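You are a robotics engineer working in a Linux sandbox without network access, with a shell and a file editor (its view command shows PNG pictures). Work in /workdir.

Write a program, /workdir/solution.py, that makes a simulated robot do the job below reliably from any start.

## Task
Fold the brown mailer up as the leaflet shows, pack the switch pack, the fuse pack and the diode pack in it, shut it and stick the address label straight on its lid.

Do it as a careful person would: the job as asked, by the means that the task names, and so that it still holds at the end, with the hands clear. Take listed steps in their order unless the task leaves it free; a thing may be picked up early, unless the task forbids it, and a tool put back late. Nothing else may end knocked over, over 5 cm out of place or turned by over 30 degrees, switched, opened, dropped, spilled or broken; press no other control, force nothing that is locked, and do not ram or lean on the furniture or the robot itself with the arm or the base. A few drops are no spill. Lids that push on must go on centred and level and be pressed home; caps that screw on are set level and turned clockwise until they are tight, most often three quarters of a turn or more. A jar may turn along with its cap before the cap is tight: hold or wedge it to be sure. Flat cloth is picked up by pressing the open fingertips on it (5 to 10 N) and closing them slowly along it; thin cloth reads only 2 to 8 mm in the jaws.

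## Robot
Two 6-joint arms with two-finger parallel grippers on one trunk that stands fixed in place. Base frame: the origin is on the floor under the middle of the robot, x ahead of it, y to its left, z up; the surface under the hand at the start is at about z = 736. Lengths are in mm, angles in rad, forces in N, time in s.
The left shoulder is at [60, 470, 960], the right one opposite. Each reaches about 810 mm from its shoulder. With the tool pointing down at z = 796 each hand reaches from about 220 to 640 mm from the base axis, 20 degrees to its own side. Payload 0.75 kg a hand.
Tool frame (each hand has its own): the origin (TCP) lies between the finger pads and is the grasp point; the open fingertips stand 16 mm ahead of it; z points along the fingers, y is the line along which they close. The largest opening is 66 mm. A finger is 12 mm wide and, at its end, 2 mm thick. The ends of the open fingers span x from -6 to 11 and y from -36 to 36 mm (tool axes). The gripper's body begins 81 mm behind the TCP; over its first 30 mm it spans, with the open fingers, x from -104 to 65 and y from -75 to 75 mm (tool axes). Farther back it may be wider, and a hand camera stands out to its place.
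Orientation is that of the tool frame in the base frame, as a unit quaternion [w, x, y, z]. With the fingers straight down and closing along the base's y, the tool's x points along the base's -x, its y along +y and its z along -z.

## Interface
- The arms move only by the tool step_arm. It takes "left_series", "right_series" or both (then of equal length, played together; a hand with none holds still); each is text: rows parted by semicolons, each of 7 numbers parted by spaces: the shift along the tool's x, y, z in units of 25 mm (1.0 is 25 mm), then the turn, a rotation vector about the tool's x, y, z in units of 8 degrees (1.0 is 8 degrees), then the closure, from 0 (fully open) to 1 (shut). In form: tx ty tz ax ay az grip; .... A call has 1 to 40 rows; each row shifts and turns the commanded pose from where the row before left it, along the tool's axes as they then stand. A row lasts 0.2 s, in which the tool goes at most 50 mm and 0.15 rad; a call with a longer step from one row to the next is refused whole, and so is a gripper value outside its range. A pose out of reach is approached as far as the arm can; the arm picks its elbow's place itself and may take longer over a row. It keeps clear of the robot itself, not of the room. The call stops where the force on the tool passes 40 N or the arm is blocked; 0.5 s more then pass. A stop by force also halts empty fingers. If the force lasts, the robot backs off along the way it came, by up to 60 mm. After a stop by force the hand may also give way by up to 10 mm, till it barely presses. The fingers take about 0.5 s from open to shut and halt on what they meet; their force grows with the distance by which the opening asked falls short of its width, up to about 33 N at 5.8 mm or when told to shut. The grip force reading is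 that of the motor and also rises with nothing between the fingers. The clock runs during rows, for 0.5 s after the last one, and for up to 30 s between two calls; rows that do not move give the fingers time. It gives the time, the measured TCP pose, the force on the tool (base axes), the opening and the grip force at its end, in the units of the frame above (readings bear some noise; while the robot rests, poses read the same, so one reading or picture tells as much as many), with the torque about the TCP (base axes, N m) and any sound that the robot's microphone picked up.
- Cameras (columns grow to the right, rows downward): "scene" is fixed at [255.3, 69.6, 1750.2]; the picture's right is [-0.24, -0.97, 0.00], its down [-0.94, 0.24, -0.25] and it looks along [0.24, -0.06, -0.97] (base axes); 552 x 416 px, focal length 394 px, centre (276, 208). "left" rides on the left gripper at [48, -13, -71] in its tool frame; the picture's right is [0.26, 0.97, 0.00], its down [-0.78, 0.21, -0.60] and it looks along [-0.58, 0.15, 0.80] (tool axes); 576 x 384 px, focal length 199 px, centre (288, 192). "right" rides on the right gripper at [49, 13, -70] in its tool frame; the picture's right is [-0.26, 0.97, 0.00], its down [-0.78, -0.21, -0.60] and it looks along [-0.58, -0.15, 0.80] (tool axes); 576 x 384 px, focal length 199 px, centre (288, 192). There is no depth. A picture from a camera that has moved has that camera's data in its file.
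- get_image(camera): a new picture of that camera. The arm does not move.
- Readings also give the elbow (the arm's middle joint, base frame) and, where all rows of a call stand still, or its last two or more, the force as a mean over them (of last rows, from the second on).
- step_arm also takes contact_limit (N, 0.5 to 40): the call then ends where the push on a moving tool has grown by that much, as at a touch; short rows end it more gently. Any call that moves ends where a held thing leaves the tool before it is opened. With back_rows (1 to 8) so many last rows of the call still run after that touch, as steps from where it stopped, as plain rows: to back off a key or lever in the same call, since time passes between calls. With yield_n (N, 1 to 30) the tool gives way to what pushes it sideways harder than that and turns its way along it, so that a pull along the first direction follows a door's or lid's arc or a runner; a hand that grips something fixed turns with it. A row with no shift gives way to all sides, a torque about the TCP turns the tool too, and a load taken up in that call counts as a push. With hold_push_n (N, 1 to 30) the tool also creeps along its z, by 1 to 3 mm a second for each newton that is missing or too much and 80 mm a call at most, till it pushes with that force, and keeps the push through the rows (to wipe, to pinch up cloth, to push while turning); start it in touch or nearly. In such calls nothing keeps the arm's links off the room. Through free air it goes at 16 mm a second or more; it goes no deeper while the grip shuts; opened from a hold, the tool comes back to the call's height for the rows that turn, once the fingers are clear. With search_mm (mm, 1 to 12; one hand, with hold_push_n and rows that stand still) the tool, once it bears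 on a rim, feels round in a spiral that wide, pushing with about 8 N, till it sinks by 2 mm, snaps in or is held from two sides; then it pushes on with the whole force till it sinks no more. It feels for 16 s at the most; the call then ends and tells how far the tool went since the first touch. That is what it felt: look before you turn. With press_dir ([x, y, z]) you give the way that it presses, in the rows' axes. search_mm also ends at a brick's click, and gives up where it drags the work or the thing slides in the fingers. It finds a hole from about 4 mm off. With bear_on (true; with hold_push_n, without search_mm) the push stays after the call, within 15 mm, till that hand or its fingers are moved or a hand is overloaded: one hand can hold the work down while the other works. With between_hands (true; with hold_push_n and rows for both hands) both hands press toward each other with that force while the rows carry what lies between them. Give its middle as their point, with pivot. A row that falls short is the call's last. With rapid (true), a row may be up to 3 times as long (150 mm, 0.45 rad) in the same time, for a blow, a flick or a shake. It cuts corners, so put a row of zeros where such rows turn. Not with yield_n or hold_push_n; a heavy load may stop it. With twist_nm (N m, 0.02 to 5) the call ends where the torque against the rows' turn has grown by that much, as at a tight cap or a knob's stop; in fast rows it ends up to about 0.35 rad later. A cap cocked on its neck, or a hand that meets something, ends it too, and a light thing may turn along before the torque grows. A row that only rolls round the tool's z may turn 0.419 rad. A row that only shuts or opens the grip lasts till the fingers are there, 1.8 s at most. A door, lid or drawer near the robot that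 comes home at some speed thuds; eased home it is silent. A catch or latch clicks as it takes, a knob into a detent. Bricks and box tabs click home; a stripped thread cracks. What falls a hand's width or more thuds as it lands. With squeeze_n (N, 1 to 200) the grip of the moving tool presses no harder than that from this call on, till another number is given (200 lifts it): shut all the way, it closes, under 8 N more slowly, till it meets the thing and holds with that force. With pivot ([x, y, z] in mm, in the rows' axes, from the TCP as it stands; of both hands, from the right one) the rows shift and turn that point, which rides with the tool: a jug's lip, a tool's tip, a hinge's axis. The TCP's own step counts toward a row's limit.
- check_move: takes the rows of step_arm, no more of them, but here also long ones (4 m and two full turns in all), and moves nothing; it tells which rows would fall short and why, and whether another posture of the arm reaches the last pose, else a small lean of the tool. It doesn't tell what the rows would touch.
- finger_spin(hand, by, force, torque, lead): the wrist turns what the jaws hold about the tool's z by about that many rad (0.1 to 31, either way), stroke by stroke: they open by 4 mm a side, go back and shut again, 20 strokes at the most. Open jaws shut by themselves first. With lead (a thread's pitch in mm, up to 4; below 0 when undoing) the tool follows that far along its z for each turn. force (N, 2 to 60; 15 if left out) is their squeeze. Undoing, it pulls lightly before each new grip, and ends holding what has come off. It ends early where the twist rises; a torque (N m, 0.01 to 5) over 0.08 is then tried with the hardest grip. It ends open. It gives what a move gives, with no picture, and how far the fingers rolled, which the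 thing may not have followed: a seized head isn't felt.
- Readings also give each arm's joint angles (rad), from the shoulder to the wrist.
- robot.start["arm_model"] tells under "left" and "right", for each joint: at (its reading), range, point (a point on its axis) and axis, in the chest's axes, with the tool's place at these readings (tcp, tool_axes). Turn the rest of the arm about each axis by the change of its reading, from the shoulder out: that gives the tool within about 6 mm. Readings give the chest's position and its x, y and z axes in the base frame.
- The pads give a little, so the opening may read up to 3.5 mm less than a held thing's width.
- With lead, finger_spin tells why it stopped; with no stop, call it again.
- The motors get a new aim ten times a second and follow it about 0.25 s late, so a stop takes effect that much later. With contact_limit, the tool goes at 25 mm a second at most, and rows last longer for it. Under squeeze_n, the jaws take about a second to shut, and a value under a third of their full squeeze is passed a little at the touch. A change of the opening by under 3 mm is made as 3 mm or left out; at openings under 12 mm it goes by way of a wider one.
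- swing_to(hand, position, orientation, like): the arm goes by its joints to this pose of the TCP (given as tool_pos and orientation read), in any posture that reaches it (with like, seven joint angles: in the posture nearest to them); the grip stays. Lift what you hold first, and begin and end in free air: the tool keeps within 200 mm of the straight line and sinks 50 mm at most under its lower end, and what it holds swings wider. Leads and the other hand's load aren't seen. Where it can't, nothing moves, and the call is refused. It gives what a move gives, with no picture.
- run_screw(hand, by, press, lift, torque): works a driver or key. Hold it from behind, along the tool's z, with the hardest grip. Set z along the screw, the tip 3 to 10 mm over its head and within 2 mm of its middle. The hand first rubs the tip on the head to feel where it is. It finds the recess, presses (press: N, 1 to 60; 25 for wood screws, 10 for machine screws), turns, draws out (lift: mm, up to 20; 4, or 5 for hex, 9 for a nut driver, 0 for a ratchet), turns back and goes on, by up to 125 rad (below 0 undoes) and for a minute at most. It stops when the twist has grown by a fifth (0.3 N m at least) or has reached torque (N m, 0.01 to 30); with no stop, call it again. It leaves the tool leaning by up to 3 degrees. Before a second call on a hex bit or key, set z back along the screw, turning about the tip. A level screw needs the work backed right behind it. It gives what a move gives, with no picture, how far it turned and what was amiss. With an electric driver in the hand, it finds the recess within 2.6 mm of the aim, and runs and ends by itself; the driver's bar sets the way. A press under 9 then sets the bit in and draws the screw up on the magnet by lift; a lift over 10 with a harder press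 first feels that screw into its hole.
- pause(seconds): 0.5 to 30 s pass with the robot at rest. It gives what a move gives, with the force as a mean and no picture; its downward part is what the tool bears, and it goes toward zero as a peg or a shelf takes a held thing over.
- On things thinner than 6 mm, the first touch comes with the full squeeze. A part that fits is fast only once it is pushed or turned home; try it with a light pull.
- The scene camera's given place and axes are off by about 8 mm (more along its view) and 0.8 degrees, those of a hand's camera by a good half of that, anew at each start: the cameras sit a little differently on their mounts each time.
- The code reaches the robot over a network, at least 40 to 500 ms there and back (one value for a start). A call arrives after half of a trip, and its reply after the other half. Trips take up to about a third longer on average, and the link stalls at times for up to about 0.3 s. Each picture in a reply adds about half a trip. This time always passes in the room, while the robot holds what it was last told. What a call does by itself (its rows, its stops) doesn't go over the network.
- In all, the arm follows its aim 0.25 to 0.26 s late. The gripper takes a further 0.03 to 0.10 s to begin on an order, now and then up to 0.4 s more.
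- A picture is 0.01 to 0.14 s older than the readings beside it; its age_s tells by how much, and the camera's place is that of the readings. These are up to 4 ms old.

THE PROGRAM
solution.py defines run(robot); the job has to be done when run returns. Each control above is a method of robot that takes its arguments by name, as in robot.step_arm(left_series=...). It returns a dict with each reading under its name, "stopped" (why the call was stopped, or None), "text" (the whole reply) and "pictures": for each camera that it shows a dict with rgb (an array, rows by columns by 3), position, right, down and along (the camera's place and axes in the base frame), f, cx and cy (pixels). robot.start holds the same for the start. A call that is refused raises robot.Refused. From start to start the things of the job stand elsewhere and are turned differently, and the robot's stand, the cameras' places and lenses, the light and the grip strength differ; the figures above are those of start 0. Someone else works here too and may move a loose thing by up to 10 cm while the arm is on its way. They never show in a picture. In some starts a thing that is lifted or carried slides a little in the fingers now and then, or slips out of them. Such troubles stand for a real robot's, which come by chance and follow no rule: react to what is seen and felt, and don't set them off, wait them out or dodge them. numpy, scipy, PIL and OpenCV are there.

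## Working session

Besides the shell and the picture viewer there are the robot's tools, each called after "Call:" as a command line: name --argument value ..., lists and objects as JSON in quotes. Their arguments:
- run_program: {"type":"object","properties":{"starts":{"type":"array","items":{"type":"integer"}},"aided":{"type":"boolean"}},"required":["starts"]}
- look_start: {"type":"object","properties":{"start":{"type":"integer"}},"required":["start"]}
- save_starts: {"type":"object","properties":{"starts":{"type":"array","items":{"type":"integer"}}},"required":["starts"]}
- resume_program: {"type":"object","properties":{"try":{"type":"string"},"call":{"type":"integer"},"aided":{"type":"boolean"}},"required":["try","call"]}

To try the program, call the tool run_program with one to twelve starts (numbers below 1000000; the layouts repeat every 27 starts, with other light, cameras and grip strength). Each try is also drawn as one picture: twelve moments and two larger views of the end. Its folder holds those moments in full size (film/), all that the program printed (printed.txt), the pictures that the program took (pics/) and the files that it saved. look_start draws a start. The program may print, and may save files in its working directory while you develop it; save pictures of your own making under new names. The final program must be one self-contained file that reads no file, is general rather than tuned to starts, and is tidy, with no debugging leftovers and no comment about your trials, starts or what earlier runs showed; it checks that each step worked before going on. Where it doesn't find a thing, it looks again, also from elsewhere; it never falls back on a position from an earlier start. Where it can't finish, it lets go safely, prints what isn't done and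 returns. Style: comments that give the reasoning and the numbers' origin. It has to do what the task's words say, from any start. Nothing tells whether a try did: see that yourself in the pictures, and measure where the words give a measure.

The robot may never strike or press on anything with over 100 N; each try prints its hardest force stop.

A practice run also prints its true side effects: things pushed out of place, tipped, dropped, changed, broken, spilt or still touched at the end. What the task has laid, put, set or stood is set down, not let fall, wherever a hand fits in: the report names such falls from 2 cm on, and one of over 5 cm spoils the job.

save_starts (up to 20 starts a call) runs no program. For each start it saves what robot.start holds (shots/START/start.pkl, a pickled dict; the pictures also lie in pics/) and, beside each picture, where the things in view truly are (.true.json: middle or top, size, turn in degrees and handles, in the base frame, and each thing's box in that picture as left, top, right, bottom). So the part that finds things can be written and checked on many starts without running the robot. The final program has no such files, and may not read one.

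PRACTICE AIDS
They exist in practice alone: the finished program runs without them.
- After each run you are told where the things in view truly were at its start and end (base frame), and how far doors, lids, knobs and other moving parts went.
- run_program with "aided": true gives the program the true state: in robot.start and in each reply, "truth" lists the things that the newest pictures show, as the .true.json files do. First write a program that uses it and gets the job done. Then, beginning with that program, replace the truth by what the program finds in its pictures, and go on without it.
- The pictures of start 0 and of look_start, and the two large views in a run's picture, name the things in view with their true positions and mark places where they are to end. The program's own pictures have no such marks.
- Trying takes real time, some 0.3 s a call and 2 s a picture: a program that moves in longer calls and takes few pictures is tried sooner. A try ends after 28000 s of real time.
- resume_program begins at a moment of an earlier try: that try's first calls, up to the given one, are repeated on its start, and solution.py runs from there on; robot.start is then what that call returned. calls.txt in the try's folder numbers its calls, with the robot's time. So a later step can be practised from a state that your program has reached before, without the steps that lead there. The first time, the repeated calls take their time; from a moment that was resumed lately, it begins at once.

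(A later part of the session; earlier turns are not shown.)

```bash
cd /workdir && cat j.sh w.sh k.sh l.sh; cat dev/x_job.py; ls runs/131_start51 | head -20; ./j.sh 131_start51 | tail -12 | cut -c1-200; grep -n "wstr" dev/*.py | head -3
```

```text
#!/bin/bash
# j.sh [run prefix]: terse job logs
cd /workdir/runs; p=${1:-$(ls | tail -1 | cut -c1-3)}; for d in $p*; do echo "== $d"; grep -v -e SAVED -e ' look ' -e ' engage ' -e ' drag ' -e ' tow ' -e fit_arms.22 $d/log.txt | sed 's/^[0-9]* [0-9]*s \(FOLD\|DELIVER\) //' | tail -${N:-60} | cut -c1-${W:-130}; done
#!/bin/bash
# w.sh runs pattern : ways and outcomes of a step
cd /workdir; for d in runs/$1*; do grep -e engage -e FOLD -e ' look 2' $d/log.txt | awk '/ look /{l=$6} / engage /{$1=$2=$3="";e=l $0} /FOLD/{$1=$2=$3="";print e,$0;e=""}' | grep -e "$2" | sed "s/^/${d:5} /; s/_start/:/; s/ el0//g; s/ f0//g; s/\.[0-9]//g; s/  */ /g" | cut -c1-${W:-170}; done
#!/bin/bash
# k.sh run : only the steps that had setbacks
cd /workdir/runs; for d in $1*; do echo "== $d"; grep -v -e SAVED -e ' look ' -e ' engage ' -e ' drag ' -e ' tow ' -e fit_arms.22 $d/log.txt | grep -B1 -e SETBACK -e STOP -e GiveUp -e Error | grep -v '^--' | sed 's/^[0-9]* [0-9]*s \(FOLD\|DELIVER\) //; s/^[0-9]* [0-9]*s SETBACK/   !/' | head -${N:-12} | cut -c1-${W:-150}; done
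#!/bin/bash
# l.sh run : log without looks
grep -h -v -e ' look ' -e SAVED /workdir/runs/$1*/log.txt | cut -c1-${W:-500} | tail -${N:-20}
def main(robot):
    b=begin(robot,Job); b.work(); b.finish(); log('DONE',f'{time.time()-SPY.t0:.0f}s real')
calls.txt
film
film.png
log.pkl
log.txt
pics
printed.txt
solution.py
state_129.gz
state_149.gz
state_152.gz
state_163.gz
state_176.gz
state_196.gz
state_211.gz
state_232.gz
state_236.gz
state_255.gz
state_259.gz
state_276.gz
364 crease L wall top @368 > Lt51
388 L front ear @393 > LFe86
412 roll L side in @416 click428 > LBe89 Lo90 Lt82 Li97
435 switch pack pick443l @446 seen[-31, 5]/89 [-27,6,12]/90/0
452 fuse pack pick459l @462 seen[4, 1]/90 [7,2,12]/90/0
471 diode pack pick478l @481 seen[41, 1]/89 [44,3,12]/89/0
487 R wing t @501 > Rw90
521 L wing @526 > Lw91
545 crease tuck flap t @558 > tuck44
568 shut lid t @581 > lid92 tuck88
598 label pick605l seen[17, 9]/0 [16,3,66]/1/3 @628
637 1460s DONE 2081s real
dev/aid.py:16:trace(Handler,'engage',lambda b,r,*a,**k:' '.join(map(wstr,r)))
dev/aid.py:29:trace(Handler,'tow',lambda b,r,parts,track:wstr(parts[0])+ps(track[-1]))
dev/hooks.py:51:def wstr(p):
```

```bash
cd /workdir && cat dev/aid.py; for d in runs/106* runs/107* runs/131*; do echo "${d:5}: $(grep 'DELIVER label' $d/log.txt | cut -c1-120 | tr '\n' '|')"; done | grep label | cut -c1-260
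```

```text
def errs(b):
    if not SPY.truth: return ''
    T=SPY.angles(); M=b.mailer.angles; f=lambda A,n:A.get(n,0)+(A.get(PANELS[n].parent,0) if 'inner' in n else 0)
    e=' '.join(f'{SHORT[n]}{f(M,n)-f(T,n):+.0f}' for n in NAMES if 'top' not in n and abs(f(M,n)-f(T,n))>8); m=SPY.truth['brown mailer']
    d=norm(b.mailer.corners('bottom').mean(0)[:2]-m['centre'][:2]); y=wrap(yaw_of(b.mailer.pose)-m['yaw'])
    return e+(f' d{d:.0f}/{y:.0f}' if d>11 or abs(y)>4 else '')
LAST=['']
def show_look(b,r,*a,**k):
    e=errs(b); key=re.sub(r'[-+0-9]','',e)
    if e and key!=LAST[0]: INFO.append(f'ERR{SPY.n}[{e}]')
    LAST[0]=key
    return f'{len(a)} fit{r:.0f} {ps(b.mailer.pose)} {astr(b.mailer.angles)} | {e}'
trace(Bench,'look',show_look)
trace(Bench,'fit_arms',lambda b,r,s:f'{len(s)} sightings')
trace(Handler,'drag',lambda b,r,parts,track:ps(track[-1]))
trace(Handler,'engage',lambda b,r,*a,**k:' '.join(map(wstr,r)))
def begin(robot,cls):
    global B
    if robot.start['time']>1:
        B=b=cls.__new__(cls); b.rig=Rig.__new__(Rig); b.rig.robot=Spy(robot); b.rig.left,b.rig.right=b.rig.arms=[Arm.__new__(Arm) for _ in range(2)]; load(b)
    else:
        B=b=cls(Spy(robot))
        b.set_up(); save(b,'cal')
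    return b
def run(robot):
    try: main(robot)
    except Exception: log(' < '.join(f'{f.name}:{f.lineno}' for f in traceback.extract_tb(sys.exc_info()[2])[::-1]),repr(sys.exc_info()[1]))
    raise SystemExit('test')
trace(Handler,'tow',lambda b,r,parts,track:wstr(parts[0])+ps(track[-1]))
def fine(name,rows=8):
    """log the true angles every few rows of this method"""
    f=getattr(Handler,name)
    def g(b,*a,**k):
        global CALL_ROWS
        CALL_ROWS=rows; take=Rig.take; seen=[SPY.angles()]; o=[]
        def t(s,r):
            take(s,r); A=SPY.angles(); d={n:v for n,v in A.items() if abs(v-seen[0].get(n,0))>2.5}
            if d: seen[0].update(d); m=SPY.truth['brown mailer']; o.append(' '.join(f'{SHORT[k]}{v:.0f}' for k,v in d.items())+(f" T{m['tilt']:.0f}" if m['tilt']>1.5 else ''))
        Rig.take=t
        try: return f(b,*a,**k)
        finally:
            CALL_ROWS=40; Rig.take=take
            if o: log(name,'|'.join(o))
    setattr(Handler,name,g)
def _rec(b,*a,f=Job.recover):
    save(b,''); INFO[:]=[]; f(b,*a)
    if INFO: log('recover',*INFO)
Job.recover=_rec
def tpk(b,n):
    t=SPY.truth.get('address label' if n=='label' else n)
    return f"{apply(inverse(b.mailer.pose),t['centre']).round().astype(int).tolist()}/{wrap(t['yaw']-yaw_of(b.mailer.pose),180):.0f}/{t.get('tilt',0):.0f}".replace(' ','') if t else ''
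INFO=[]
trace(Packer,'pick_up',lambda b,r,n,p:INFO.append(f"pick{SPY.n}{p.arm.name[0]}"))
trace(Packer,'find',lambda b,r,n:INFO.append(f'seen{(inverse(b.mailer.pose)@r)[:2,3].round().astype(int).tolist()}/{wrap(yaw_of(inverse(b.mailer.pose)@r),180):.0f} {tpk(b,n)}'))
_fold=Job.fold; _deliver=Job.deliver; _perform=Job.perform
def fold(b,step,f):
    ang=lambda:SPY.angles() if SPY.truth else b.mailer.angles
    save(b,''); A=ang(); n=SPY.n; INFO[:]=[]
    try: _fold(b,step,f)
    finally: log('FOLD',n,step.name.replace('the ','').replace('fold ','').replace('right','R').replace('left','L'),*INFO,'>',' '.join(f'{SHORT[k]}{v:.0f}' for k,v in ang().items() if abs(v-A.get(k,0))>5))
def perform(b,*a):
    save(b,''); INFO.append(f'@{SPY.n}'); _perform(b,*a)
def deliver(b,n):
    save(b,''); k=SPY.n; INFO[:]=[]
    try: _deliver(b,n)
    finally: log('DELIVER',k,n,*INFO)
Job.fold=fold; Job.deliver=deliver; Job.perform=perform
trace(Handler,'drag',lambda b,r,parts,track:INFO.append('dD'[len(parts)-1]))
trace(Handler,'tow',lambda b,r,parts,track:INFO.append('t'))
def print(*a,file=None):
    import builtins
    builtins.print(*a,file=file) if file or not str(a[:1]).startswith("('While") else log('SETBACK',str(a[0]).split(': ',1)[-1].split('(')[0])
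```

```bash
cd /workdir && cat dev/hooks.py; cat dev/lp.py
```

```text
# ---- development hooks (not part of the final program) ----
import pickle, time, os, sys, traceback, json
np.set_printoptions(suppress=True, linewidth=220, precision=1)
SHORT={'bottom':'tip','front wall':'F','back wall':'B','right front ear':'RFe','right back ear':'RBe','left front ear':'LFe','left back ear':'LBe','right outer wall':'Ro','right wall top':'Rt','right inner wall':'Ri','left outer wall':'Lo','left wall top':'Lt','left inner wall':'Li','lid':'lid','right wing':'Rw','left wing':'Lw','tuck':'tuck'}
def tname(n): return 'brown mailer '+{'tuck':'tuck flap','right wing':'right lid wing','left wing':'left lid wing'}.get(n,n)
def astr(A): return ' '.join(f'{SHORT[k]}{v:.0f}' for k,v in A.items() if k in SHORT and abs(v)>1.5)
B=None
class Spy:
    def __init__(s,robot,n=0):
        s.r=robot; s.start=robot.start; s.Refused=robot.Refused; s.n=n; s.truth={}; s.fresh={}; s.f=open('log.txt','w',buffering=1); s.pk=open('log.pkl','wb'); s.t=0; s.t0=time.time(); s.note(robot.start)
        global SPY; SPY=s
    def note(s,r):
        s.fresh={t['name']:t for t in r.get('truth') or []}; s.truth.update(s.fresh); s.t=r.get('time',s.t)
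    def __getattr__(s,k):
        if k.startswith('__'): raise AttributeError(k)
        def call(**kw):
            r=getattr(s.r,k)(**kw); s.n+=1; s.note(r)
            e={a:b for a,b in r.items() if a!='pictures'}; e.update(n=s.n,call=k,camera=kw.get('camera'),cmd=B and {a.name:(a.sent,a.q,a.sense,a.push,a.zero,a.trim,a.foot,a.mount) for a in B.rig.arms},mailer=B and B.mailer and (B.mailer.pose,B.mailer.angles),true=(s.truth.get('brown mailer'),s.angles()))
            pickle.dump(e,s.pk); s.pk.flush()
            if r.get('stopped'): log('STOP',r['stopped'][11:50])
            for l in r.get('text','').split('\n'):
                if 'heard' in l or 'short' in l: INFO.append(l[:40].replace('heard: ','')+str(s.n))
            return r
        return call
    def angles(s):
        A={n:s.truth[tname(n)]['now'] for n in NAMES if tname(n) in s.truth}; t=s.truth.get('brown mailer',{}).get('tilt',0)
        return dict(A,bottom=t*(t>12))
    def tstr(s):
        m=s.truth.get('brown mailer')
        return (f"M{[int(v) for v in m['centre']]}/{m['yaw']:.0f}/{m['tilt']:.0f} " if m else '')+astr(s.angles())
def log(*a): print(SPY.n,f'{SPY.t:.0f}s',*a,file=SPY.f)
def save(b,tag):
    rig=b.rig
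    st=dict(n=SPY.n,truth=SPY.truth,arms=[dict(a.__dict__,load=a.load and (a.load.name,tuple(a.load.grip),a.load.width,a.load.origin)) for a in rig.arms],rig={k:v for k,v in rig.__dict__.items() if k not in('robot','left','right','arms')},
            pose=b.mailer.pose,angles=b.mailer.angles,room=b.room.__dict__,rest={k:v for k,v in b.__dict__.items() if k not in('rig','mailer','room')})
    import gzip; pickle.dump(st,gzip.open(f'state_{SPY.n}.gz','wb',1)); log('SAVED',tag)
def load(b):
    """resume: find the saved state whose readings equal robot.start"""
    import gzip,glob
    me=os.getcwd().split('_')[-1]
    for f in [os.environ['STATE']] if 'STATE' in os.environ else [f for f in open('/workdir/dev/resume.txt').read().split() if f.split('/')[0].split('_')[-1]==me]:
        st=pickle.load(gzip.open(f'/workdir/runs/{f}.gz' if '/' in f else f'/workdir/mock/{f}.gz'))
        if all(norm(np.subtract(st['arms'][0]['reply'][k],SPY.start[k]))<3 for k in('left_tool_pos','right_tool_pos')) and abs(st['arms'][0]['reply']['time']-SPY.start['time'])<10: break
    else: raise SystemExit('no state matches')
    SPY.n=st['n']; SPY.truth={**st['truth'],**SPY.truth}
    for a,d in zip(b.rig.arms,st['arms']): a.habits=np.zeros((2,6)); a.load=None; a.__dict__.update(d); a.load=a.load and Load(a.load[0],Ways(*a.load[1]),a.load[2],a.load[-1])
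    b.rig.clicks=0; b.rig.squeeze=200; b.delivered=set(); b.latched=set(); b.wanted=None; b.cleared=st['angles']['back wall']>5; b.tries=Counter(); b.attempted={}; b.rig.__dict__.update(st['rig']); b.mailer=Mailer(st['pose'],st['angles']); b.room=Room.__new__(Room); b.room.__dict__.update(st['room']); b.__dict__.update(st['rest'])
    if 'things' not in st['rest']: b.things=dict(b.packs,label=b.label); del b.packs,b.label
    b.room.put_packs(b.things,b.wanted)
def ps(p): return f'({p[0,3]:.1f},{p[1,3]:.1f})/{yaw_of(p):.1f}'
def wstr(p):
    w=p.stroke.ways; a=w.axes[p.way]; z=-a[:3,2]; az=heading(z); el=np.degrees(np.arcsin(np.clip(z[2],-1,1))); r=-yaw_of(inverse(leaning(az,el,0))@a)%360
    return f'{p.arm.name[0].upper()}@{w.spot[p.way].round().astype(int).tolist()} az{az:.0f} el{el:.0f} r{r:.0f} f{w.follow[p.way]}'.replace(', ',',')
def tipm(b,arm,finger=0,gap=OPEN): return apply(inverse(b.mailer.pose)@arm.tool(),fingertip(finger,gap))
def fm(b,arm): return rotate(inverse(b.mailer.pose),arm.reading('wrist_force')).round()
def trace(cls,name,show):
    f=getattr(cls,name)
    def g(self,*a,**k):
        r=f(self,*a,**k); t=show(self,r,*a,**k)
        if t: log(name,t)
        return r
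    setattr(cls,name,g)
trace(Packer,'carry_over',lambda b,r,n,s,e:INFO.append(f"{n[0]}{s.anchor[:2,3].astype(int).tolist()}>{e.anchor[:2,3].astype(int).tolist()}".replace(' ','')))
trace(Packer,'draw_out',lambda b,r,*a:INFO.append(f'draw{SPY.n}'))
def _room(b,f=Job.make_room):
    INFO[:]=[]
    try: f(b)
    finally: log('FOLD room',*INFO)
Job.make_room=_room
import pickle
def entries(run):
    h=open(f'/workdir/runs/{run}/log.pkl','rb'); E={}
    while True:
        try: e=pickle.load(h)
        except Exception: return E
        E[e['n']]=e
```

```bash
cd /workdir && ls runs/131_start51/film | tail; ls runs/131_start51/pics | tail -6; for d in runs/131*; do echo "${d:5}: $(grep 'DELIVER.*label' $d/log.txt | cut -c1-120 | tr '\n' '|')"; done | grep label | cut -c1-260; cd dev; python3 - <<'E'
import sys; sys.path[:0]=['/workdir']
from lib import *; from lp import entries
for r in ['131_start51','131_start52']:
  E=entries(r)
  for n,e in list(E.items())[-34:]:
    t={x['name']:x for x in e.get('truth') or []}
    m=t.get('brown mailer'); l=t.get('address label')
    if m and l and e['call']=='get_image': print(n,e['call'],m['centre'],m['size'],m['yaw'],l['centre'],l['yaw'], e['mailer'][0][:3,3].round())
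E
```

```text
02_399s.png
03_647s.png
04_822s.png
05_912s.png
06_1068s.png
07_1171s.png
08_1251s.png
09_1315s.png
10_1385s.png
11_1461s.png
650_left.json
650_left.png
652_scene.json
652_scene.png
653_right.json
653_right.png
131_start51: 636 1455s DELIVER 598 label pick605l seen[17, 9]/0 [16,3,66]/1/3 @628|
131_start52: 874 1710s DELIVER 837 label pick846l seen[19, 5]/-0 [17,3,65]/-2/3 @867|
131_start53: 595 1339s DELIVER 558 label pick565r seen[21, 3]/3 [22,0,65]/2/3 @584|
131_start61: 658 1317s DELIVER 636 label pick642r seen[225, 112]/53 [90,-28,102]/3/44|731 1444s DELIVER 658 label ERR677[ d23/16] D D pick712r seen[108, -187]/24 [-56,-45,99]/36/113|741 1463s DELIVER 731 label pick737r|749 1480s DELIVER 748 label seen[297, 92]
131_start69: 720 1397s DELIVER 683 label pick692r seen[-1, 2]/-3 [14,1,65]/-1/3 @713|
131_start71: 635 1406s DELIVER 603 label pick609l seen[17, 9]/0 [14,10,65]/-0/3 @628|
131_start76: 627 1277s DELIVER 596 label pick605l seen[-207, 161]/-67 [16,10,65]/-2/3|694 1400s DELIVER 627 label ERR643[ d44/-7] D pick662r seen[21, 10]/-2 [18,11,65]/-1/3 @686|
131_start77: 660 1381s DELIVER 625 label pick631l seen[18, 9]/-0 [23,8,64]/-1/3 @652|
608 get_image [393.0, -75.0, 747.0] [166.0, 103.0, 3.0] -142.0 [380.0, -92.0, 856.0] -147.0 [392. -77. 744.]
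609 get_image [393.0, -75.0, 747.0] [166.0, 103.0, 3.0] -142.0 [380.0, -92.0, 856.0] -147.0 [392. -77. 744.]
610 get_image [393.0, -75.0, 747.0] [166.0, 103.0, 3.0] -142.0 [380.0, -92.0, 856.0] -147.0 [395. -83. 744.]
625 get_image [393.0, -75.0, 747.0] [166.0, 103.0, 3.0] -142.0 [384.0, -95.0, 810.0] -142.0 [395. -83. 744.]
627 get_image [393.0, -75.0, 747.0] [166.0, 103.0, 3.0] -142.0 [384.0, -95.0, 810.0] -142.0 [395. -83. 744.]
848 get_image [317.0, -198.0, 740.0] [166.0, 103.0, 3.0] -130.0 [313.0, -218.0, 844.0] -135.0 [ 319. -198.  738.]
849 get_image [317.0, -198.0, 740.0] [166.0, 103.0, 3.0] -130.0 [313.0, -218.0, 844.0] -135.0 [ 319. -198.  738.]
850 get_image [317.0, -198.0, 740.0] [166.0, 103.0, 3.0] -130.0 [313.0, -218.0, 844.0] -135.0 [ 318. -201.  738.]
864 get_image [317.0, -196.0, 740.0] [166.0, 103.0, 3.0] -131.0 [309.0, -215.0, 803.0] -132.0 [ 318. -201.  738.]
866 get_image [317.0, -196.0, 740.0] [166.0, 103.0, 3.0] -131.0 [309.0, -215.0, 803.0] -132.0 [ 318. -201.  738.]
```

```bash
cd /workdir && cp -r src /tmp/src_141 && cat dev/ed.py && python3 - <<'E'
exec(open('dev/ed.py').read())
sub('75',"""    # Upside down the label is as straight, but it is better if it reads like the print on the lid.
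    ways = ways._replace(spot=apply(place @ turn(Z, ways.follow) @ ways.axes, TIP), cost=ways.follow / 60)
    spots = apply(place, [(x, y, 0) for x in (-22, 0, 22) for y in (-14, 14)])
    return Task([Stroke(shape, ways, keys_for, toll=toll), pressing(shape, spots, push=-8 * Z)], no_nearer_than(27))
""","""    # Upside down the label is as straight, but it is better if it reads like the print on the lid.
    # A hand that holds it far aslant does not get as low.
    ways = ways._replace(spot=apply(place @ turn(Z, ways.follow) @ ways.axes, TIP),
                         cost=ways.follow / 60 + 5 * ways.axes[:, 0, 2] ** 4)
    spots = apply(place, [(x, y, 0) for x in (-22, 0, 22) for y in (-14, 14)])
    return Task([Stroke(shape, ways, keys_for, toll=toll), pressing(shape, spots, push=-8 * Z)],
                lambda held, pressed: np.where(abs(held - pressed)[..., 1] > 18, 0, np.inf))
""")
sub('75',"""    hand presses it on, well away from the fingers that hold it.  Then these let go and slide out.\"\"\"""","""    hand presses the far half on.  Then the fingers that hold it let go and slide out.\"\"\"""")
s=open('src/80_fetching.py').read()
a=s.index("    def deliver(self, name):"); b=s.index("    def views_of"); c=s.index("    def find(self, name):")
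s=s[:a]+'''    def deliver(self, name):
        """Bring a pack into the box, from wherever it has got to."""
        for _ in range(3):  # it may first have to be drawn out and turned
            if name in self.things:
                self.fetch(name)
        for arm in self.rig.arms:
            if arm.load:
                self.perform(self.engage(stow_pack(name, arm.load.grip, only(arm))))
                self.let_go(arm)
        self.find(name)
        if name not in self.things:
            self.delivered.add(name)

'''+s[b:c]+'''    def find(self, name):
        """Look for a pack at its place in the box, and else wherever it may lie about."""
        place = self.mailer.pose @ pack_place(name)
        around = [place[:3, 3] + offset for offset in (0, 160 * Y, 160 * X, -160 * Y, -160 * X)]
        for view in self.views_of(around):
            score, pose = spot_closely(view, name, ON_CARD, place)
            if score > SURE:
                return pose
            score, pose = spot_loose(view, name, self.rig.table_z)
            if score > SURE:
                self.things[name] = pose
                return pose
        raise Setback(f'the {name} is not in sight')

    def lay_label(self):
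        """The label may cling to a finger, so it counts as held until it is seen on the lid or on its feeder."""
        fetched = 'label' in self.things
        if fetched:
            self.fetch('label')
        (arm,) = (arm for arm in self.rig.arms if arm.load)
        worker, presser = self.arrange(stick_label(self.shape, arm.load.grip, only(arm)))
        # Hand and label hide much of the box, so this look only tells whether it was moved during the errand.
        known = self.mailer
        if not self.approach([worker]) and fetched:
            raise Setback('the mailer has moved')
        self.mailer, arm.foot = known, arm.usual_foot
        if self.gauge_label(worker):
            self.apply_label(worker, presser)
        self.park()
        self.look()
        view = self.rig.view()
        on_lid, pose = spot_closely(view, 'label', ON_CARD, self.mailer.frame['lid'] @ LABEL_PLACE)
        on_feeder, origin = spot_closely(view, 'label', ON_FEEDER, arm.load.origin @ shift(LABEL_HEIGHT * Z))
        if on_lid > SURE:
            self.label = inverse(self.mailer.pose) @ pose
        elif on_feeder > SURE:
            self.things['label'] = origin
        else:
            raise Setback('the label is not on the lid')
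        self.let_go(arm)

    def gauge_label(self, worker):
        """The label may have shifted in the fingers, so the grip is measured anew while it hovers over the lid.
        Tells whether it is there at all."""
        grip, view = worker.arm.load.grip, self.rig.view()
        meant = worker.arm.tool() @ turn(X, -LABEL_SLOPE * grip.finger[0], TIP) @ inverse(grip.axes[0])
        score, found = spot_closely(view, 'label', ON_CARD, meant)
        worker.stroke.ways.axes[worker.way] = inverse(fit_label(view, found)) @ meant @ grip.axes[0]
        return score > SURE

    def apply_label(self, worker, presser):
        """In the end the fingers shut again, which takes hold of a label that has come along."""
        self.take_hold(worker)
        keys = self.keys(worker)
        self.rig.move(self.path(worker, keys[3:-3]))
        self.travel({presser.arm: (presser.arm.solve(self.keys(presser)[0].tool), 0)})
        self.take_hold(presser)
        self.rig.move(self.path(worker, keys[-3:]).wait(0.6, gap=0))
        self.lift_off(presser.arm)

    def dab_label(self):
        self.perform(self.engage(press_label(self.shape, self.label)))
        self.delivered.add('label')
'''
open('src/80_fetching.py','w').write(s)
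sub('60',"""        self.delivered = set()
""","""        self.delivered = set()
        self.label = None  # the label's pose in the mailer's frame, once it lies on the lid
""")
sub('90',"""        steps = [Step('make room', None, {}, lambda shape: self.cleared, self.make_room), *tray_steps(self.latched),
                 *(self.carrying(f'pack the {name}', name) for name in PACK_PLACES),
                 *lid_steps(), self.carrying('stick the label on', 'label')]
""","""        steps = [Step('make room', None, {}, lambda shape: self.cleared, self.make_room),
                 *tray_steps(self.latched), *map(self.packing, PACK_PLACES), *lid_steps(),
                 Step('lay the label on', partial(self.errand, name='label'), {}, lambda shape: self.label is not None,
                      self.lay_label),
                 Step('press the label down', None, {}, lambda shape: 'label' in self.delivered, self.dab_label)]
""")
sub('90',"""    def carrying(self, title, name):
        return Step(title, partial(self.errand, name=name), {}, lambda shape: name in self.delivered, partial(self.deliver, name))
""","""    def packing(self, name):
        return Step(f'pack the {name}', partial(self.errand, name=name), {}, lambda shape: name in self.delivered,
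                    partial(self.deliver, name))
""")
sub('90',"self.fold(step, steps[1:])","self.fold(step, [other for other in steps[1:] if other.task])")
s=open('dev/hooks.py').read()
s=s.replace("b.delivered=set();","b.delivered=set(); b.label=None;")
open('dev/hooks.py','w').write(s)
s=open('dev/aid.py').read()
s=s.replace("Job.fold=fold;","""def lay(b,f=Job.lay_label):
    save(b,''); k=SPY.n; INFO[:]=[]
    try: f(b)
    finally: log('DELIVER',k,'label',*INFO,b.label is not None and f'seen{b.label[:2,3].round().astype(int).tolist()}/{wrap(yaw_of(b.label),180):.0f}',tpk(b,'label'))
def dab(b,f=Job.dab_label):
    save(b,''); k=SPY.n; INFO[:]=[]
    try: f(b)
    finally: log('DELIVER',k,'dab',*INFO)
Job.lay_label=lay; Job.dab_label=dab
trace(Packer,'apply_label',lambda b,r,*p:INFO.append(' '.join(map(wstr,p))))
Job.fold=fold;""")
open('dev/aid.py','w').write(s)
E
cat dev/x_lab.py; grep -n "label" dev/mock.py; grep -n "^def lay_down\|^def shut_lid\|^def press_lid" src/70_folding.py
```

```text
def sub(f,a,b):
    import glob
    f=glob.glob(f'/workdir/src/{f}*.py')[0] if f[0].isdigit() else '/workdir/'+f
    s=open(f).read(); assert s.count(a)==1,(f,a,s.count(a)); open(f,'w').write(s.replace(a,b))
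exec(open('/workdir/dev/opts.py').read())
_al=Job.apply_label
def al(b,arm):
    mv=Rig.move; th=Job.take_hold
    def m(s,*p):
        global CALL_ROWS
        CALL_ROWS=40 if len(p)==1 and p[0].arm is arm and 7<len(p[0].rows)<25 and apply(arm.tool(),TIP)[2]<s.table_z+105 and arm.load else 40
        mv(s,*p)
    def t(b,*p):
        if p[0].arm is not arm: [b.rig.view(a) for a in b.rig.arms]
        th(b,*p)
        if p[0].arm is not arm: [b.rig.view(a) for a in b.rig.arms]
    Rig.move=m; _al(b,arm); Rig.move=mv
    b.rig.view(b.rig.other(arm)); b.park(); b.rig.view(); log('LABEL',tpk(b,'label'),'rel',wrap(SPY.truth['address label']['yaw']-SPY.truth['brown mailer']['yaw'],180)); raise SystemExit('test')
Job.apply_label=al
def main(robot):
    b=begin(robot,Job); b.work(); b.finish()
20:S.Bench.look=look; S.Rig.view=lambda *a:None; S.fit_label=lambda v,p:p; S.spot_closely=lambda v,n,c,g,*a:(1,g); S.Arm.reading=lambda s,k:np.array(s.gap if 'grip' in k else [0,0,0.]); S.MOCK=True; S.save=lambda *a:None
34:def lay_down(shape):
146:def shut_lid(shape):
160:def press_lid(shape):
```

```bash
cd /workdir && python3 - <<'E'
exec(open('dev/ed.py').read())
sub('80',"""        arm.load = Load(name, some(part.stroke.ways, [part.way]), width_of(name), part.anchor)
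        rig.move(self.path(part, keys[3:4]))
        if arm.reading('gripper_width') > arm.load.width + 4:
            self.let_go(arm)
            rig.move(Path(arm).wait(0.8, gap=keys[2].gap))
            raise Setback(f'the {name} is askew in the hand')
        rig.move(self.path(part, keys[4:]))
        del self.things[name]
""","""        rig.move(self.path(part, keys[3:4]))
        if not -5 < arm.reading('gripper_width') - width_of(name) < 4:
            self.let_go(arm)
            rig.move(Path(arm).wait(0.8, gap=keys[2].gap))
            raise Setback(f'the fingers have not closed squarely on the {name}')
        arm.load = Load(name, some(part.stroke.ways, [part.way]), width_of(name), part.anchor)
        del self.things[name]
        rig.move(self.path(part, keys[4:]))
""")
E
cd dev; cat > t_feed.py <<'E'
import sys,glob,json,gzip,pickle; sys.path[:0]=['/workdir']
from lib import *
from PIL import Image
for d in sorted(glob.glob('/workdir/runs/131*')+glob.glob('/workdir/runs/107*')):
    sts=sorted(glob.glob(d+'/state_*'),key=lambda s:int(s.split('_')[-1][:-3]))
    a=pickle.load(gzip.open(sts[0])); z=pickle.load(gzip.open(sts[-1]))
    out=[]
    pics=sorted(glob.glob(d+'/pics/*_scene.png'))
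    for f in (pics[len(pics)//2],pics[-1]):
        p=json.load(open(f[:-3]+'json')); p['rgb']=np.array(Image.open(f).convert('RGB'))
        if 'f' not in p: print(p.keys()); raise SystemExit
        v=View(p,z['rig']['scene_pose'],z['rig']['table_colours']['scene'])
        out.append(round(spot_closely(v,'label',ON_FEEDER,a['rest']['things']['label'])[0],2))
    s,q=spot_closely(v,'label',ON_CARD,Mailer(z['pose'],z['angles']).frame['lid']@LABEL_PLACE)
    print(d[-11:],out,round(s,2),(inverse(z['pose'])@q)[:2,3].round())
E
python3 t_feed.py
```

```text
107_start28 [0.91, 0.37] 0.58 [ 10. -12.]
107_start29 [0.93, 0.22] 0.38 [28. -9.]
107_start30 [0.71, 0.45] 0.43 [45.  7.]
107_start36 [0.91, 0.27] 0.51 [ -8. -25.]
107_start39 [0.92, 0.05] 0.29 [-9. -2.]
107_start40 [0.92, 0.11] 0.39 [ 16. -14.]
107_start41 [0.89, 0.89] 0.35 [ 43. 136.]
107_start43 [0.89, 0.04] 0.69 [ 31. -13.]
107_start44 [0.91, 0.91] 0.25 [-9. 47.]
107_start45 [0.88, -0.03] 0.13 [-9. 28.]
107_start49 [0.89, 0.9] 0.27 [13. 52.]
107_start50 [0.9, 0.28] 0.75 [29.  4.]
131_start51 [0.9, 0.23] 0.01 [ 33. -25.]
131_start52 [0.84, 0.42] 0.06 [ -0. -25.]
131_start53 [0.9, 0.12] 0.37 [ -7. -23.]
131_start56 [0.91, 0.92] 0.24 [11. 75.]
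131_start61 [0.9, 0.33] 0.5 [ 34. -15.]
131_start62 [0.9, 0.9] 0.38 [-9. 68.]
131_start69 [0.9, 0.29] 0.73 [21.  1.]
131_start71 [0.89, 0.48] 0.6 [ 34. -20.]
131_start76 [0.93, 0.45] 0.49 [41. -9.]
131_start77 [0.9, 0.43] 0.72 [ 23. -10.]
131_start81 [0.91, 0.91] 0.08 [ 44. -10.]
131_start85 [0.9, 0.9] 0.19 [ 7. 14.]
```

```bash
cd /workdir && ./go.sh x_job 131_start61/state_636
```

```text
The mailer is packed, shut and labelled.
656 1339s DELIVER 636 label pick642r R@[44,-12,64] az-60 el13 r90 f0 L@[-4,16,65] az150 el68 r180 f0 seen[18, 2]/-0 [139,130,76]/-33/0
657 1344s engage L@[18,2,64] az180 el80 r135 f0
666 1375s DELIVER 656 dab @657
667 1379s DONE 1s real
```

Call:
resume_program --try "131_start61" --call 636 --aided true

```text
start 61: the program crashed; ended at 1382 s after 42 calls; force stops 0; side effects: none; picture: runs/142_start61/film.png
truly, at the start (base frame, mm): brown mailer middle [351.0, -141.0, 734.0], turned -96.0 degrees; switch pack middle [277.0, 38.0, 741.0], turned -58.0 degrees; brown mailer inside top [355.0, -141.0, 736.0], turned -96.0 degrees; fuse pack middle [323.0, 204.0, 741.0], turned -1.0 degrees; diode pack middle [436.0, 105.0, 741.0], turned -26.0 degrees; address label middle [576.0, 47.0, 808.0], turned -91.0 degrees; brown mailer left inner wall middle [371.0, 42.0, 734.0], turned to -0.0 degrees (shut 90.0, open 0.0); brown mailer left wall top middle [367.0, 8.0, 734.0], turned to -0.0 degrees (shut 90.0, open 0.0); brown mailer left outer wall middle [363.0, -27.0, 734.0], turned to -0.0 degrees (shut 90.0, open 0.0); brown mailer front wall middle [269.0, -132.0, 734.0], turned to 0.0 degrees (shut 90.0, open 0.0); brown mailer left back ear middle [443.0, -48.0, 734.0], turned to 0.0 degrees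 (shut 90.0, open 0.0); brown mailer left front ear middle [281.0, -31.0, 734.0], turned to -0.0 degrees (shut 90.0, open 0.0); brown mailer back wall middle [434.0, -150.0, 734.0], turned to -0.0 degrees (shut 90.0, open 0.0); brown mailer right front ear middle [259.0, -234.0, 734.0], turned to -0.0 degrees (shut 90.0, open 0.0); brown mailer right outer wall middle [339.0, -255.0, 734.0], turned to -0.0 degrees (shut 90.0, open 0.0); label feeder middle [636.0, 45.0, 770.0], turned -91.0 degrees
truly, at the end (base frame, mm): address label middle [402.0, 81.0, 797.0], turned -57.0 degrees; thumb screw middle [417.0, -625.0, 791.0], turned -95.0 degrees; thumb screw middle [405.0, -766.0, 791.0], turned -95.0 degrees; case cover middle [423.0, -728.0, 792.0], turned -95.0 degrees; torch body middle [423.0, -728.0, 769.0], turned -95.0 degrees; grip clip middle [474.0, -696.0, 776.0], turned -95.0 degrees; brown mailer left wall top middle [350.0, 165.0, 798.0], turned to 83.5 degrees (shut 90.0, open 0.0); scrap tray middle [268.0, -911.0, 745.0], turned -95.0 degrees; brown mailer left inner wall middle [352.0, 162.0, 767.0], turned to 95.8 degrees (shut 90.0, open 0.0); brown mailer lid middle [392.0, 97.0, 795.0], turned to 91.5 degrees (shut 90.0, open 0.0)
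truly, parts that move: brown mailer left inner wall turns from 90 (shut) to 0 (open) degrees: -0 at the start, -0 to 95.8 on the way, 95.8 at the end; brown mailer left wall top turns from 90 (shut) to 0 (open) degrees: -0 at the start, -0 to 83.5 on the way, 83.5 at the end; brown mailer left outer wall turns from 90 (shut) to 0 (open) degrees: -0 at the start, -0 to 89.6 on the way, 89.6 at the end; brown mailer front wall turns from 90 (shut) to 0 (open) degrees: 0 at the start, 0 to 89.3 on the way, 89.2 at the end; brown mailer left back ear turns from 90 (shut) to 0 (open) degrees: 0 at the start, 0 to 0 on the way, 0 at the end; brown mailer left front ear turns from 90 (shut) to 0 (open) degrees: -0 at the start, -0 to -0 on the way, -0 at the end; brown mailer back wall turns from 90 (shut) to 0 (open) degrees: -0 at the start, -0 to 91.2 on the way, 91.2 at the end; brown mailer right front ear turns from 90 (shut) to 0 (open) degrees: -0 at the start, -0 to -0 on the way, -0 at the end
The mailer is packed, shut and labelled.
test
```

```bash
cd /workdir && ./l.sh 142
```

```text
663 1339s DELIVER 636 label pick644r R@[44,-12,64] az-58 el14 r87 f0 L@[-4,16,65] az150 el68 r180 f0 seen[17, -1]/1 [16,-5,65]/1/3
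666 1345s engage L@[17,-1,64] az180 el80 r135 f0
677 1378s DELIVER 663 dab @666
678 1382s DONE 169s real
```

```bash
cd /workdir && ls runs/142_start61/pics/*.png | tail -8; python3 - <<'E'
from PIL import Image
im=Image.open('runs/142_start61/film.png'); print(im.size)
w,h=im.size; im.crop((0,int(h*0.55),w,h)).save('v/s.png')
E
```

```text
runs/142_start61/pics/693_left.png
runs/142_start61/pics/704_scene.png
runs/142_start61/pics/705_right.png
runs/142_start61/pics/706_scene.png
runs/142_start61/pics/719_scene.png
runs/142_start61/pics/720_scene.png
runs/142_start61/pics/722_scene.png
runs/142_start61/pics/723_left.png
(1280, 1000)
```

View /workdir/v/s.png

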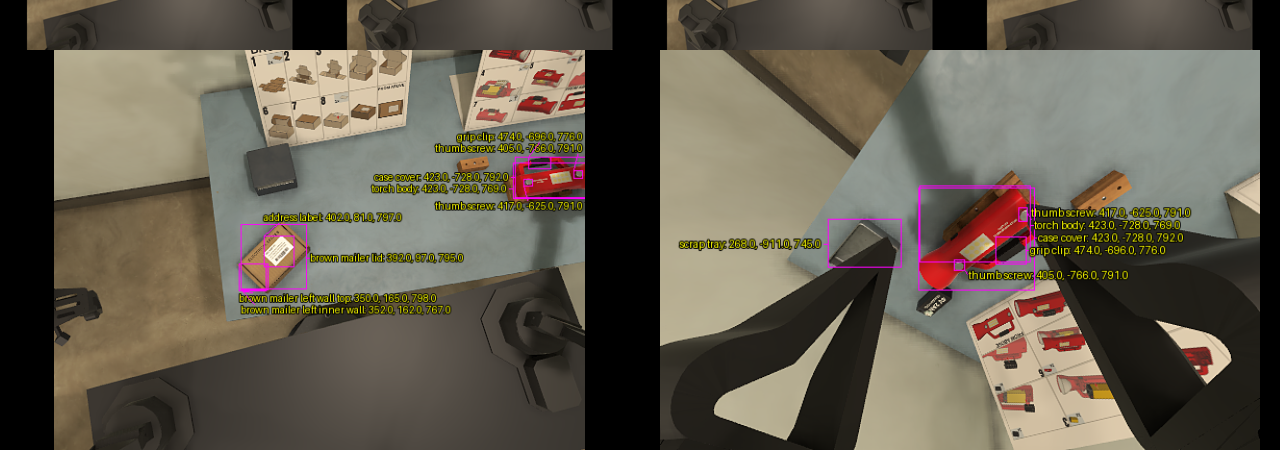

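```bash
cd /workdir && ./all.sh x_job 1 14 2>&1 | tail -8 | cut -c1-200; python3 build.py dev/aid.py dev/x_job.py; df -h /workdir | tail -1
```

```text
1:FAIL[count:2806 < work:2792 < main:2997 < run:2939 GiveUp('6 tries to make room have failed')] 14:FAIL[<lambda>:2747 < steps_left:2751 < work:2785 < main:2997 < run:2939 AttributeError("'Job' object
/dev/vda        252G   18G   64G  22% /
```

```bash
cd /workdir && tail -5 /tmp/mock/1/log.txt | cut -c1-250; tail -2 /tmp/mock/14/log.txt | cut -c1-250; cat all.sh; cat dev/mock.py; grep -n "b.label" dev/hooks.py | cut -c1-200
```

```text
97 252s FOLD room
97 252s SETBACK the fingers have not closed squarely on the fuse pack.
107 282s FOLD room
107 282s SETBACK the fingers have not closed squarely on the fuse pack.
111 299s count:2806 < work:2792 < main:2997 < run:2939 GiveUp('6 tries to make room have failed')
51 106s <lambda>:2747 < steps_left:2751 < work:2785 < main:2997 < run:2939 AttributeError("'Job' object has no attribute 'label'")
#!/bin/bash
# all.sh tail [layouts]: mock over layouts
cd /workdir; python3 build.py dev/aid.py dev/$1.py || exit; L=${@:2}; [ -z "$L" ] && L=$(seq 0 26)
mkdir -p /tmp/allsol; cp solution.py /tmp/allsol/; export SOLDIR=/tmp/allsol OMP_NUM_THREADS=1 OPENBLAS_NUM_THREADS=1
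echo $L | tr ' ' '\n' | xargs -P${P:-2} -I{} sh -c 'timeout 900 python3 dev/mock.py {} >/dev/null 2>&1'
for s in $L; do f=/tmp/mock/$s/log.txt; if grep -q DONE $f; then echo -n "$s:d$(grep -c drag $f)t$(grep -c tow $f)s$(grep -c SETB $f) "; else echo -n "$s:FAIL[$(tail -1 $f | cut -d" " -f3- | sed "s/SETBACK //;s/there is no place.*/place/;s/the arms find no hold.*/hold/" | cut -c1-150)] "; fi; done
"""dry run of solution.py from a saved state, without physics or pictures: python3 dev/mock.py [state]"""
import sys,os,gzip,pickle; sys.path.insert(0,os.environ.get('SOLDIR','/workdir'))
os.makedirs('/tmp/mock',exist_ok=True); os.chdir('/tmp/mock')
import solution as S, numpy as np
f=sys.argv[1] if len(sys.argv)>1 else open('/workdir/dev/resume.txt').read().split()[0]
st=pickle.load(gzip.open(f'/workdir/runs/{f}.gz' if '/' in f else f'/workdir/mock/{f}.gz'))
d='/tmp/mock/'+f.replace('/','_'); os.makedirs(d,exist_ok=True); os.chdir(d)
os.environ['STATE']=f
class R:
    start=st['arms'][0]['reply']; Refused=KeyError
def move(self,*paths,**k):
    for p in paths:
        if p.rows:
            for r in p.rows: p.arm.command(r)
    S.SPY.t+=.2*max([len(p.rows) for p in paths],default=0)+1; S.SPY.n+=1; self.clicks+=1
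S.Rig.move=move; S.Rig.settle=lambda *a,**k:None; S.Rig.pause=lambda *a:None; S.Arm.joints=lambda s:s.q
def look(s,*a,guesses=(),**k):
    if guesses: s.mailer=guesses[0]
    s.room.put_packs(s.things,s.wanted); return 1
S.Bench.look=look; S.Rig.view=lambda *a:None; S.fit_label=lambda v,p:p; S.spot_closely=lambda v,n,c,g,*a:(1,g); S.Arm.reading=lambda s,k:np.array(s.gap if 'grip' in k else [0,0,0.]); S.MOCK=True; S.save=lambda *a:None
try: S.run(R)
except SystemExit: pass
print(open('log.txt').read(),end='')
import resource; open('log.txt','a').write(f'MEM {resource.getrusage(0).ru_maxrss//1000}\n') if 'DONE' in open('log.txt').read() else 0
47:    b.rig.clicks=0; b.rig.squeeze=200; b.delivered=set(); b.label=None; b.latched=set(); b.wanted=None; b.cleared=st['angles']['back wall']>5; b.tries=Counter(); b.attempted={}; b.rig.__dict__.upda
48:    if 'things' not in st['rest']: b.things=dict(b.packs,label=b.label); del b.packs,b.label
```

```bash
cd /workdir && sed -i "s/np.array(s.gap if 'grip' in k/np.array(s.gap+8*(s.gap>0) if 'grip' in k/" dev/mock.py && sed -i "s/del b.packs,b.label/del b.packs; b.label=None/" dev/hooks.py && ./all.sh x_job 1 14 2>&1 | tail -8 | cut -c1-200; python3 build.py dev/aid.py dev/x_job.py
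```

```text
1:d5t5s0 14:d2t5s0 
```

Call:
run_program --starts '[109,111,113,114,117,118,119,120,121,122,124,126]' --aided true

```text
start 109: the program crashed; ended at 1503 s after 662 calls; force stops 0; side effects: none; picture: runs/143_start109/film.png
truly, at the start (base frame, mm): brown mailer middle [408.0, -194.0, 746.0], turned -116.0 degrees; switch pack middle [297.0, 167.0, 752.0], turned -8.0 degrees; brown mailer inside top [412.0, -196.0, 747.0], turned -116.0 degrees; fuse pack middle [301.0, -8.0, 752.0], turned -22.0 degrees; diode pack middle [427.0, 106.0, 752.0], turned -116.0 degrees; address label middle [508.0, 169.0, 820.0], turned -57.0 degrees; label feeder middle [558.0, 202.0, 782.0], turned -57.0 degrees; brown mailer front wall middle [334.0, -158.0, 746.0], turned to 0.0 degrees (shut 90.0, open 0.0); brown mailer left front ear middle [379.0, -66.0, 746.0], turned to -0.0 degrees (shut 90.0, open 0.0); brown mailer left outer wall middle [458.0, -90.0, 746.0], turned to -0.0 degrees (shut 90.0, open 0.0); brown mailer right front ear middle [291.0, -251.0, 746.0], turned to -0.0 degrees (shut 90.0, open 0.0); brown mailer left wall top middle [473.0, -59.0, 746.0], turned to -0.0 degrees (shut 90.0, open 0.0); brown mailer right outer wall middle [359.0, -298.0, 746.0], turned to -0.0 degrees (shut 90.0, open 0.0); brown mailer left inner wall middle [488.0, -28.0, 746.0], turned to -0.0 degrees (shut 90.0, open 0.0); brown mailer back wall middle [483.0, -230.0, 746.0], turned to -0.0 degrees (shut 90.0, open 0.0); brown mailer left back ear middle [526.0, -137.0, 746.0], turned to 0.0 degrees (shut 90.0, open 0.0)
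truly, at the end (base frame, mm): address label middle [447.0, -130.0, 809.0], turned -126.0 degrees; thumb screw middle [512.0, -589.0, 803.0], turned -82.0 degrees; thumb screw middle [530.0, -730.0, 803.0], turned -82.0 degrees; case cover middle [539.0, -688.0, 804.0], turned -82.0 degrees; torch body middle [539.0, -688.0, 781.0], turned -82.0 degrees; grip clip middle [582.0, -646.0, 788.0], turned -82.0 degrees; scrap tray middle [427.0, -901.0, 757.0], turned -82.0 degrees; label feeder middle [558.0, 202.0, 782.0], turned -57.0 degrees
truly, parts that move: brown mailer front wall turns from 90 (shut) to 0 (open) degrees: 0 at the start, -0.1 to 136.5 on the way, 89.2 at the end; brown mailer left front ear turns from 90 (shut) to 0 (open) degrees: -0 at the start, -2.5 to 121.8 on the way, 89.4 at the end; brown mailer left outer wall turns from 90 (shut) to 0 (open) degrees: -0 at the start, -0 to 90.4 on the way, 89.6 at the end; brown mailer right front ear turns from 90 (shut) to 0 (open) degrees: -0 at the start, -2.5 to 129.4 on the way, 89.4 at the end; brown mailer left wall top turns from 90 (shut) to 0 (open) degrees: -0 at the start, -0.1 to 145.2 on the way, 94.8 at the end; brown mailer right outer wall turns from 90 (shut) to 0 (open) degrees: -0 at the start, -0 to 90.4 on the way, 89.6 at the end; brown mailer left inner wall turns from 90 (shut) to 0 (open) degrees: -0 at the start, -0 to 96.3 on the way, 84.5 at the end; brown mailer back wall turns from 90 (shut) to 0 (open) degrees: -0 at the start, -0 to 139.8 on the way, 91.2 at the end
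The mailer is packed, shut and labelled.
test

start 111: the program crashed; ended at 1362 s after 665 calls; force stops 0; side effects: none; picture: runs/143_start111/film.png
truly, at the start (base frame, mm): brown mailer middle [373.0, -90.0, 734.0], turned 127.0 degrees; switch pack middle [294.0, 248.0, 740.0], turned -71.0 degrees; brown mailer inside top [370.0, -92.0, 735.0], turned 127.0 degrees; fuse pack middle [308.0, 144.0, 740.0], turned -93.0 degrees; diode pack middle [429.0, 169.0, 740.0], turned 143.0 degrees; address label middle [493.0, 155.0, 808.0], turned -92.0 degrees; brown mailer back wall middle [307.0, -140.0, 734.0], turned to -0.0 degrees (shut 90.0, open 0.0); brown mailer right outer wall middle [304.0, 2.0, 734.0], turned to -0.0 degrees (shut 90.0, open 0.0); brown mailer right back ear middle [246.0, -57.0, 734.0], turned to 0.0 degrees (shut 90.0, open 0.0); brown mailer front wall middle [439.0, -40.0, 734.0], turned to 0.0 degrees (shut 90.0, open 0.0); brown mailer right wall top middle [283.0, 30.0, 734.0], turned to -0.0 degrees (shut 90.0, open 0.0); brown mailer right front ear middle [376.0, 41.0, 734.0], turned to -0.0 degrees (shut 90.0, open 0.0); brown mailer left back ear middle [370.0, -221.0, 734.0], turned to 0.0 degrees (shut 90.0, open 0.0); brown mailer left outer wall middle [442.0, -182.0, 734.0], turned to -0.0 degrees (shut 90.0, open 0.0); label feeder middle [553.0, 153.0, 770.0], turned -92.0 degrees; brown mailer lid middle [242.0, -189.0, 734.0], turned to -0.0 degrees (shut 90.0, open 0.0)
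truly, at the end (base frame, mm): address label middle [394.0, -165.0, 797.0], turned -138.0 degrees; thumb screw middle [278.0, -677.0, 791.0], turned -99.0 degrees; thumb screw middle [301.0, -537.0, 791.0], turned -99.0 degrees; case cover middle [299.0, -640.0, 792.0], turned -99.0 degrees; grip clip middle [351.0, -612.0, 776.0], turned -99.0 degrees; torch body middle [299.0, -640.0, 769.0], turned -99.0 degrees; dead battery middle [326.0, -849.0, 747.0], turned -93.0 degrees; leaflet middle [583.0, -692.0, 865.0], turned -99.0 degrees; scrap tray middle [130.0, -811.0, 745.0], turned -99.0 degrees
truly, parts that move: brown mailer back wall turns from 90 (shut) to 0 (open) degrees: -0 at the start, -0 to 137.8 on the way, 91.2 at the end; brown mailer right outer wall turns from 90 (shut) to 0 (open) degrees: -0 at the start, -0.1 to 90 on the way, 89.6 at the end; brown mailer right back ear turns from 90 (shut) to 0 (open) degrees: 0 at the start, -4.5 to 141.6 on the way, 89.5 at the end; brown mailer front wall turns from 90 (shut) to 0 (open) degrees: 0 at the start, 0 to 135.8 on the way, 89.2 at the end; brown mailer right wall top turns from 90 (shut) to 0 (open) degrees: -0 at the start, -0 to 138.1 on the way, 80.8 at the end; brown mailer right front ear turns from 90 (shut) to 0 (open) degrees: -0 at the start, -1.7 to 127.4 on the way, 89.5 at the end; brown mailer left back ear turns from 90 (shut) to 0 (open) degrees: 0 at the start, -1.1 to 144.3 on the way, 89.4 at the end; brown mailer left outer wall turns from 90 (shut) to 0 (open) degrees: -0 at the start, -0 to 90.4 on the way, 89.6 at the end
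The mailer is packed, shut and labelled.
test

start 113: the program crashed; ended at 1408 s after 734 calls; force stops 0; side effects: wp label is still touched; picture: runs/143_start113/film.png
truly, at the start (base frame, mm): brown mailer middle [483.0, -221.0, 751.0], turned -131.0 degrees; switch pack middle [357.0, 49.0, 757.0], turned 148.0 degrees; brown mailer inside top [486.0, -223.0, 752.0], turned -131.0 degrees; fuse pack middle [453.0, 124.0, 757.0], turned 171.0 degrees; diode pack middle [320.0, 213.0, 757.0], turned -158.0 degrees; address label middle [577.0, 152.0, 825.0], turned -78.0 degrees; brown mailer right front ear middle [355.0, -245.0, 751.0], turned to -0.0 degrees (shut 90.0, open 0.0); brown mailer front wall middle [421.0, -167.0, 751.0], turned to 0.0 degrees (shut 90.0, open 0.0); brown mailer right outer wall middle [408.0, -308.0, 751.0], turned to -0.0 degrees (shut 90.0, open 0.0); brown mailer right wall top middle [386.0, -334.0, 751.0], turned to -0.0 degrees (shut 90.0, open 0.0); brown mailer right inner wall middle [364.0, -360.0, 751.0], turned to -0.0 degrees (shut 90.0, open 0.0); brown mailer left front ear middle [488.0, -90.0, 751.0], turned to -0.0 degrees (shut 90.0, open 0.0); brown mailer right back ear middle [478.0, -352.0, 751.0], turned to 0.0 degrees (shut 90.0, open 0.0); brown mailer back wall middle [546.0, -275.0, 751.0], turned to -0.0 degrees (shut 90.0, open 0.0); brown mailer left outer wall middle [558.0, -133.0, 751.0], turned to -0.0 degrees (shut 90.0, open 0.0); label feeder middle [636.0, 164.0, 787.0], turned -78.0 degrees
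truly, at the end (base frame, mm): address label middle [322.0, 472.0, 983.0], turned -177.0 degrees; brown mailer lid middle [386.0, -145.0, 811.0], turned to 91.5 degrees (shut 90.0, open 0.0); brown mailer right wall top middle [323.0, -195.0, 814.0], turned to 87.8 degrees (shut 90.0, open 0.0); brown mailer front wall middle [353.0, -104.0, 782.0], turned to 89.3 degrees (shut 90.0, open 0.0); brown mailer tuck flap middle [355.0, -107.0, 781.0], turned to 88.1 degrees (shut 90.0, open 0.0); brown mailer left wall top middle [448.0, -95.0, 813.0], turned to 94.8 degrees (shut 90.0, open 0.0); brown mailer right lid wing middle [331.0, -191.0, 788.0], turned to 91.1 degrees (shut 90.0, open 0.0); brown mailer right front ear middle [305.0, -172.0, 781.0], turned to 89.4 degrees (shut 90.0, open 0.0); brown mailer right inner wall middle [326.0, -193.0, 783.0], turned to 91.6 degrees (shut 90.0, open 0.0); brown mailer right outer wall middle [320.0, -197.0, 782.0], turned to 89.6 degrees (shut 90.0, open 0.0); brown mailer back wall middle [417.0, -184.0, 782.0], turned to 91.1 degrees (shut 90.0, open 0.0); brown mailer left inner wall middle [445.0, -97.0, 782.0], turned to 84.5 degrees (shut 90.0, open 0.0); brown mailer left outer wall middle [451.0, -93.0, 782.0], turned to 89.6 degrees (shut 90.0, open 0.0); label feeder middle [636.0, 164.0, 787.0], turned -78.0 degrees
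truly, parts that move: brown mailer right front ear turns from 90 (shut) to 0 (open) degrees: -0 at the start, -2.4 to 129.8 on the way, 89.4 at the end; brown mailer front wall turns from 90 (shut) to 0 (open) degrees: 0 at the start, -0.2 to 136.4 on the way, 89.3 at the end; brown mailer right outer wall turns from 90 (shut) to 0 (open) degrees: -0 at the start, -0 to 90.4 on the way, 89.6 at the end; brown mailer right wall top turns from 90 (shut) to 0 (open) degrees: -0 at the start, -0.1 to 142.1 on the way, 87.8 at the end; brown mailer right inner wall turns from 90 (shut) to 0 (open) degrees: -0 at the start, -0 to 94.7 on the way, 91.6 at the end; brown mailer left front ear turns from 90 (shut) to 0 (open) degrees: -0 at the start, -2.4 to 149.6 on the way, 89.4 at the end; brown mailer right back ear turns from 90 (shut) to 0 (open) degrees: 0 at the start, -7.4 to 144.3 on the way, 89.5 at the end; brown mailer back wall turns from 90 (shut) to 0 (open) degrees: -0 at the start, -0 to 139.8 on the way, 91.1 at the end
test

start 114: the program crashed; ended at 1694 s after 779 calls; force stops 0; side effects: none; picture: runs/143_start114/film.png
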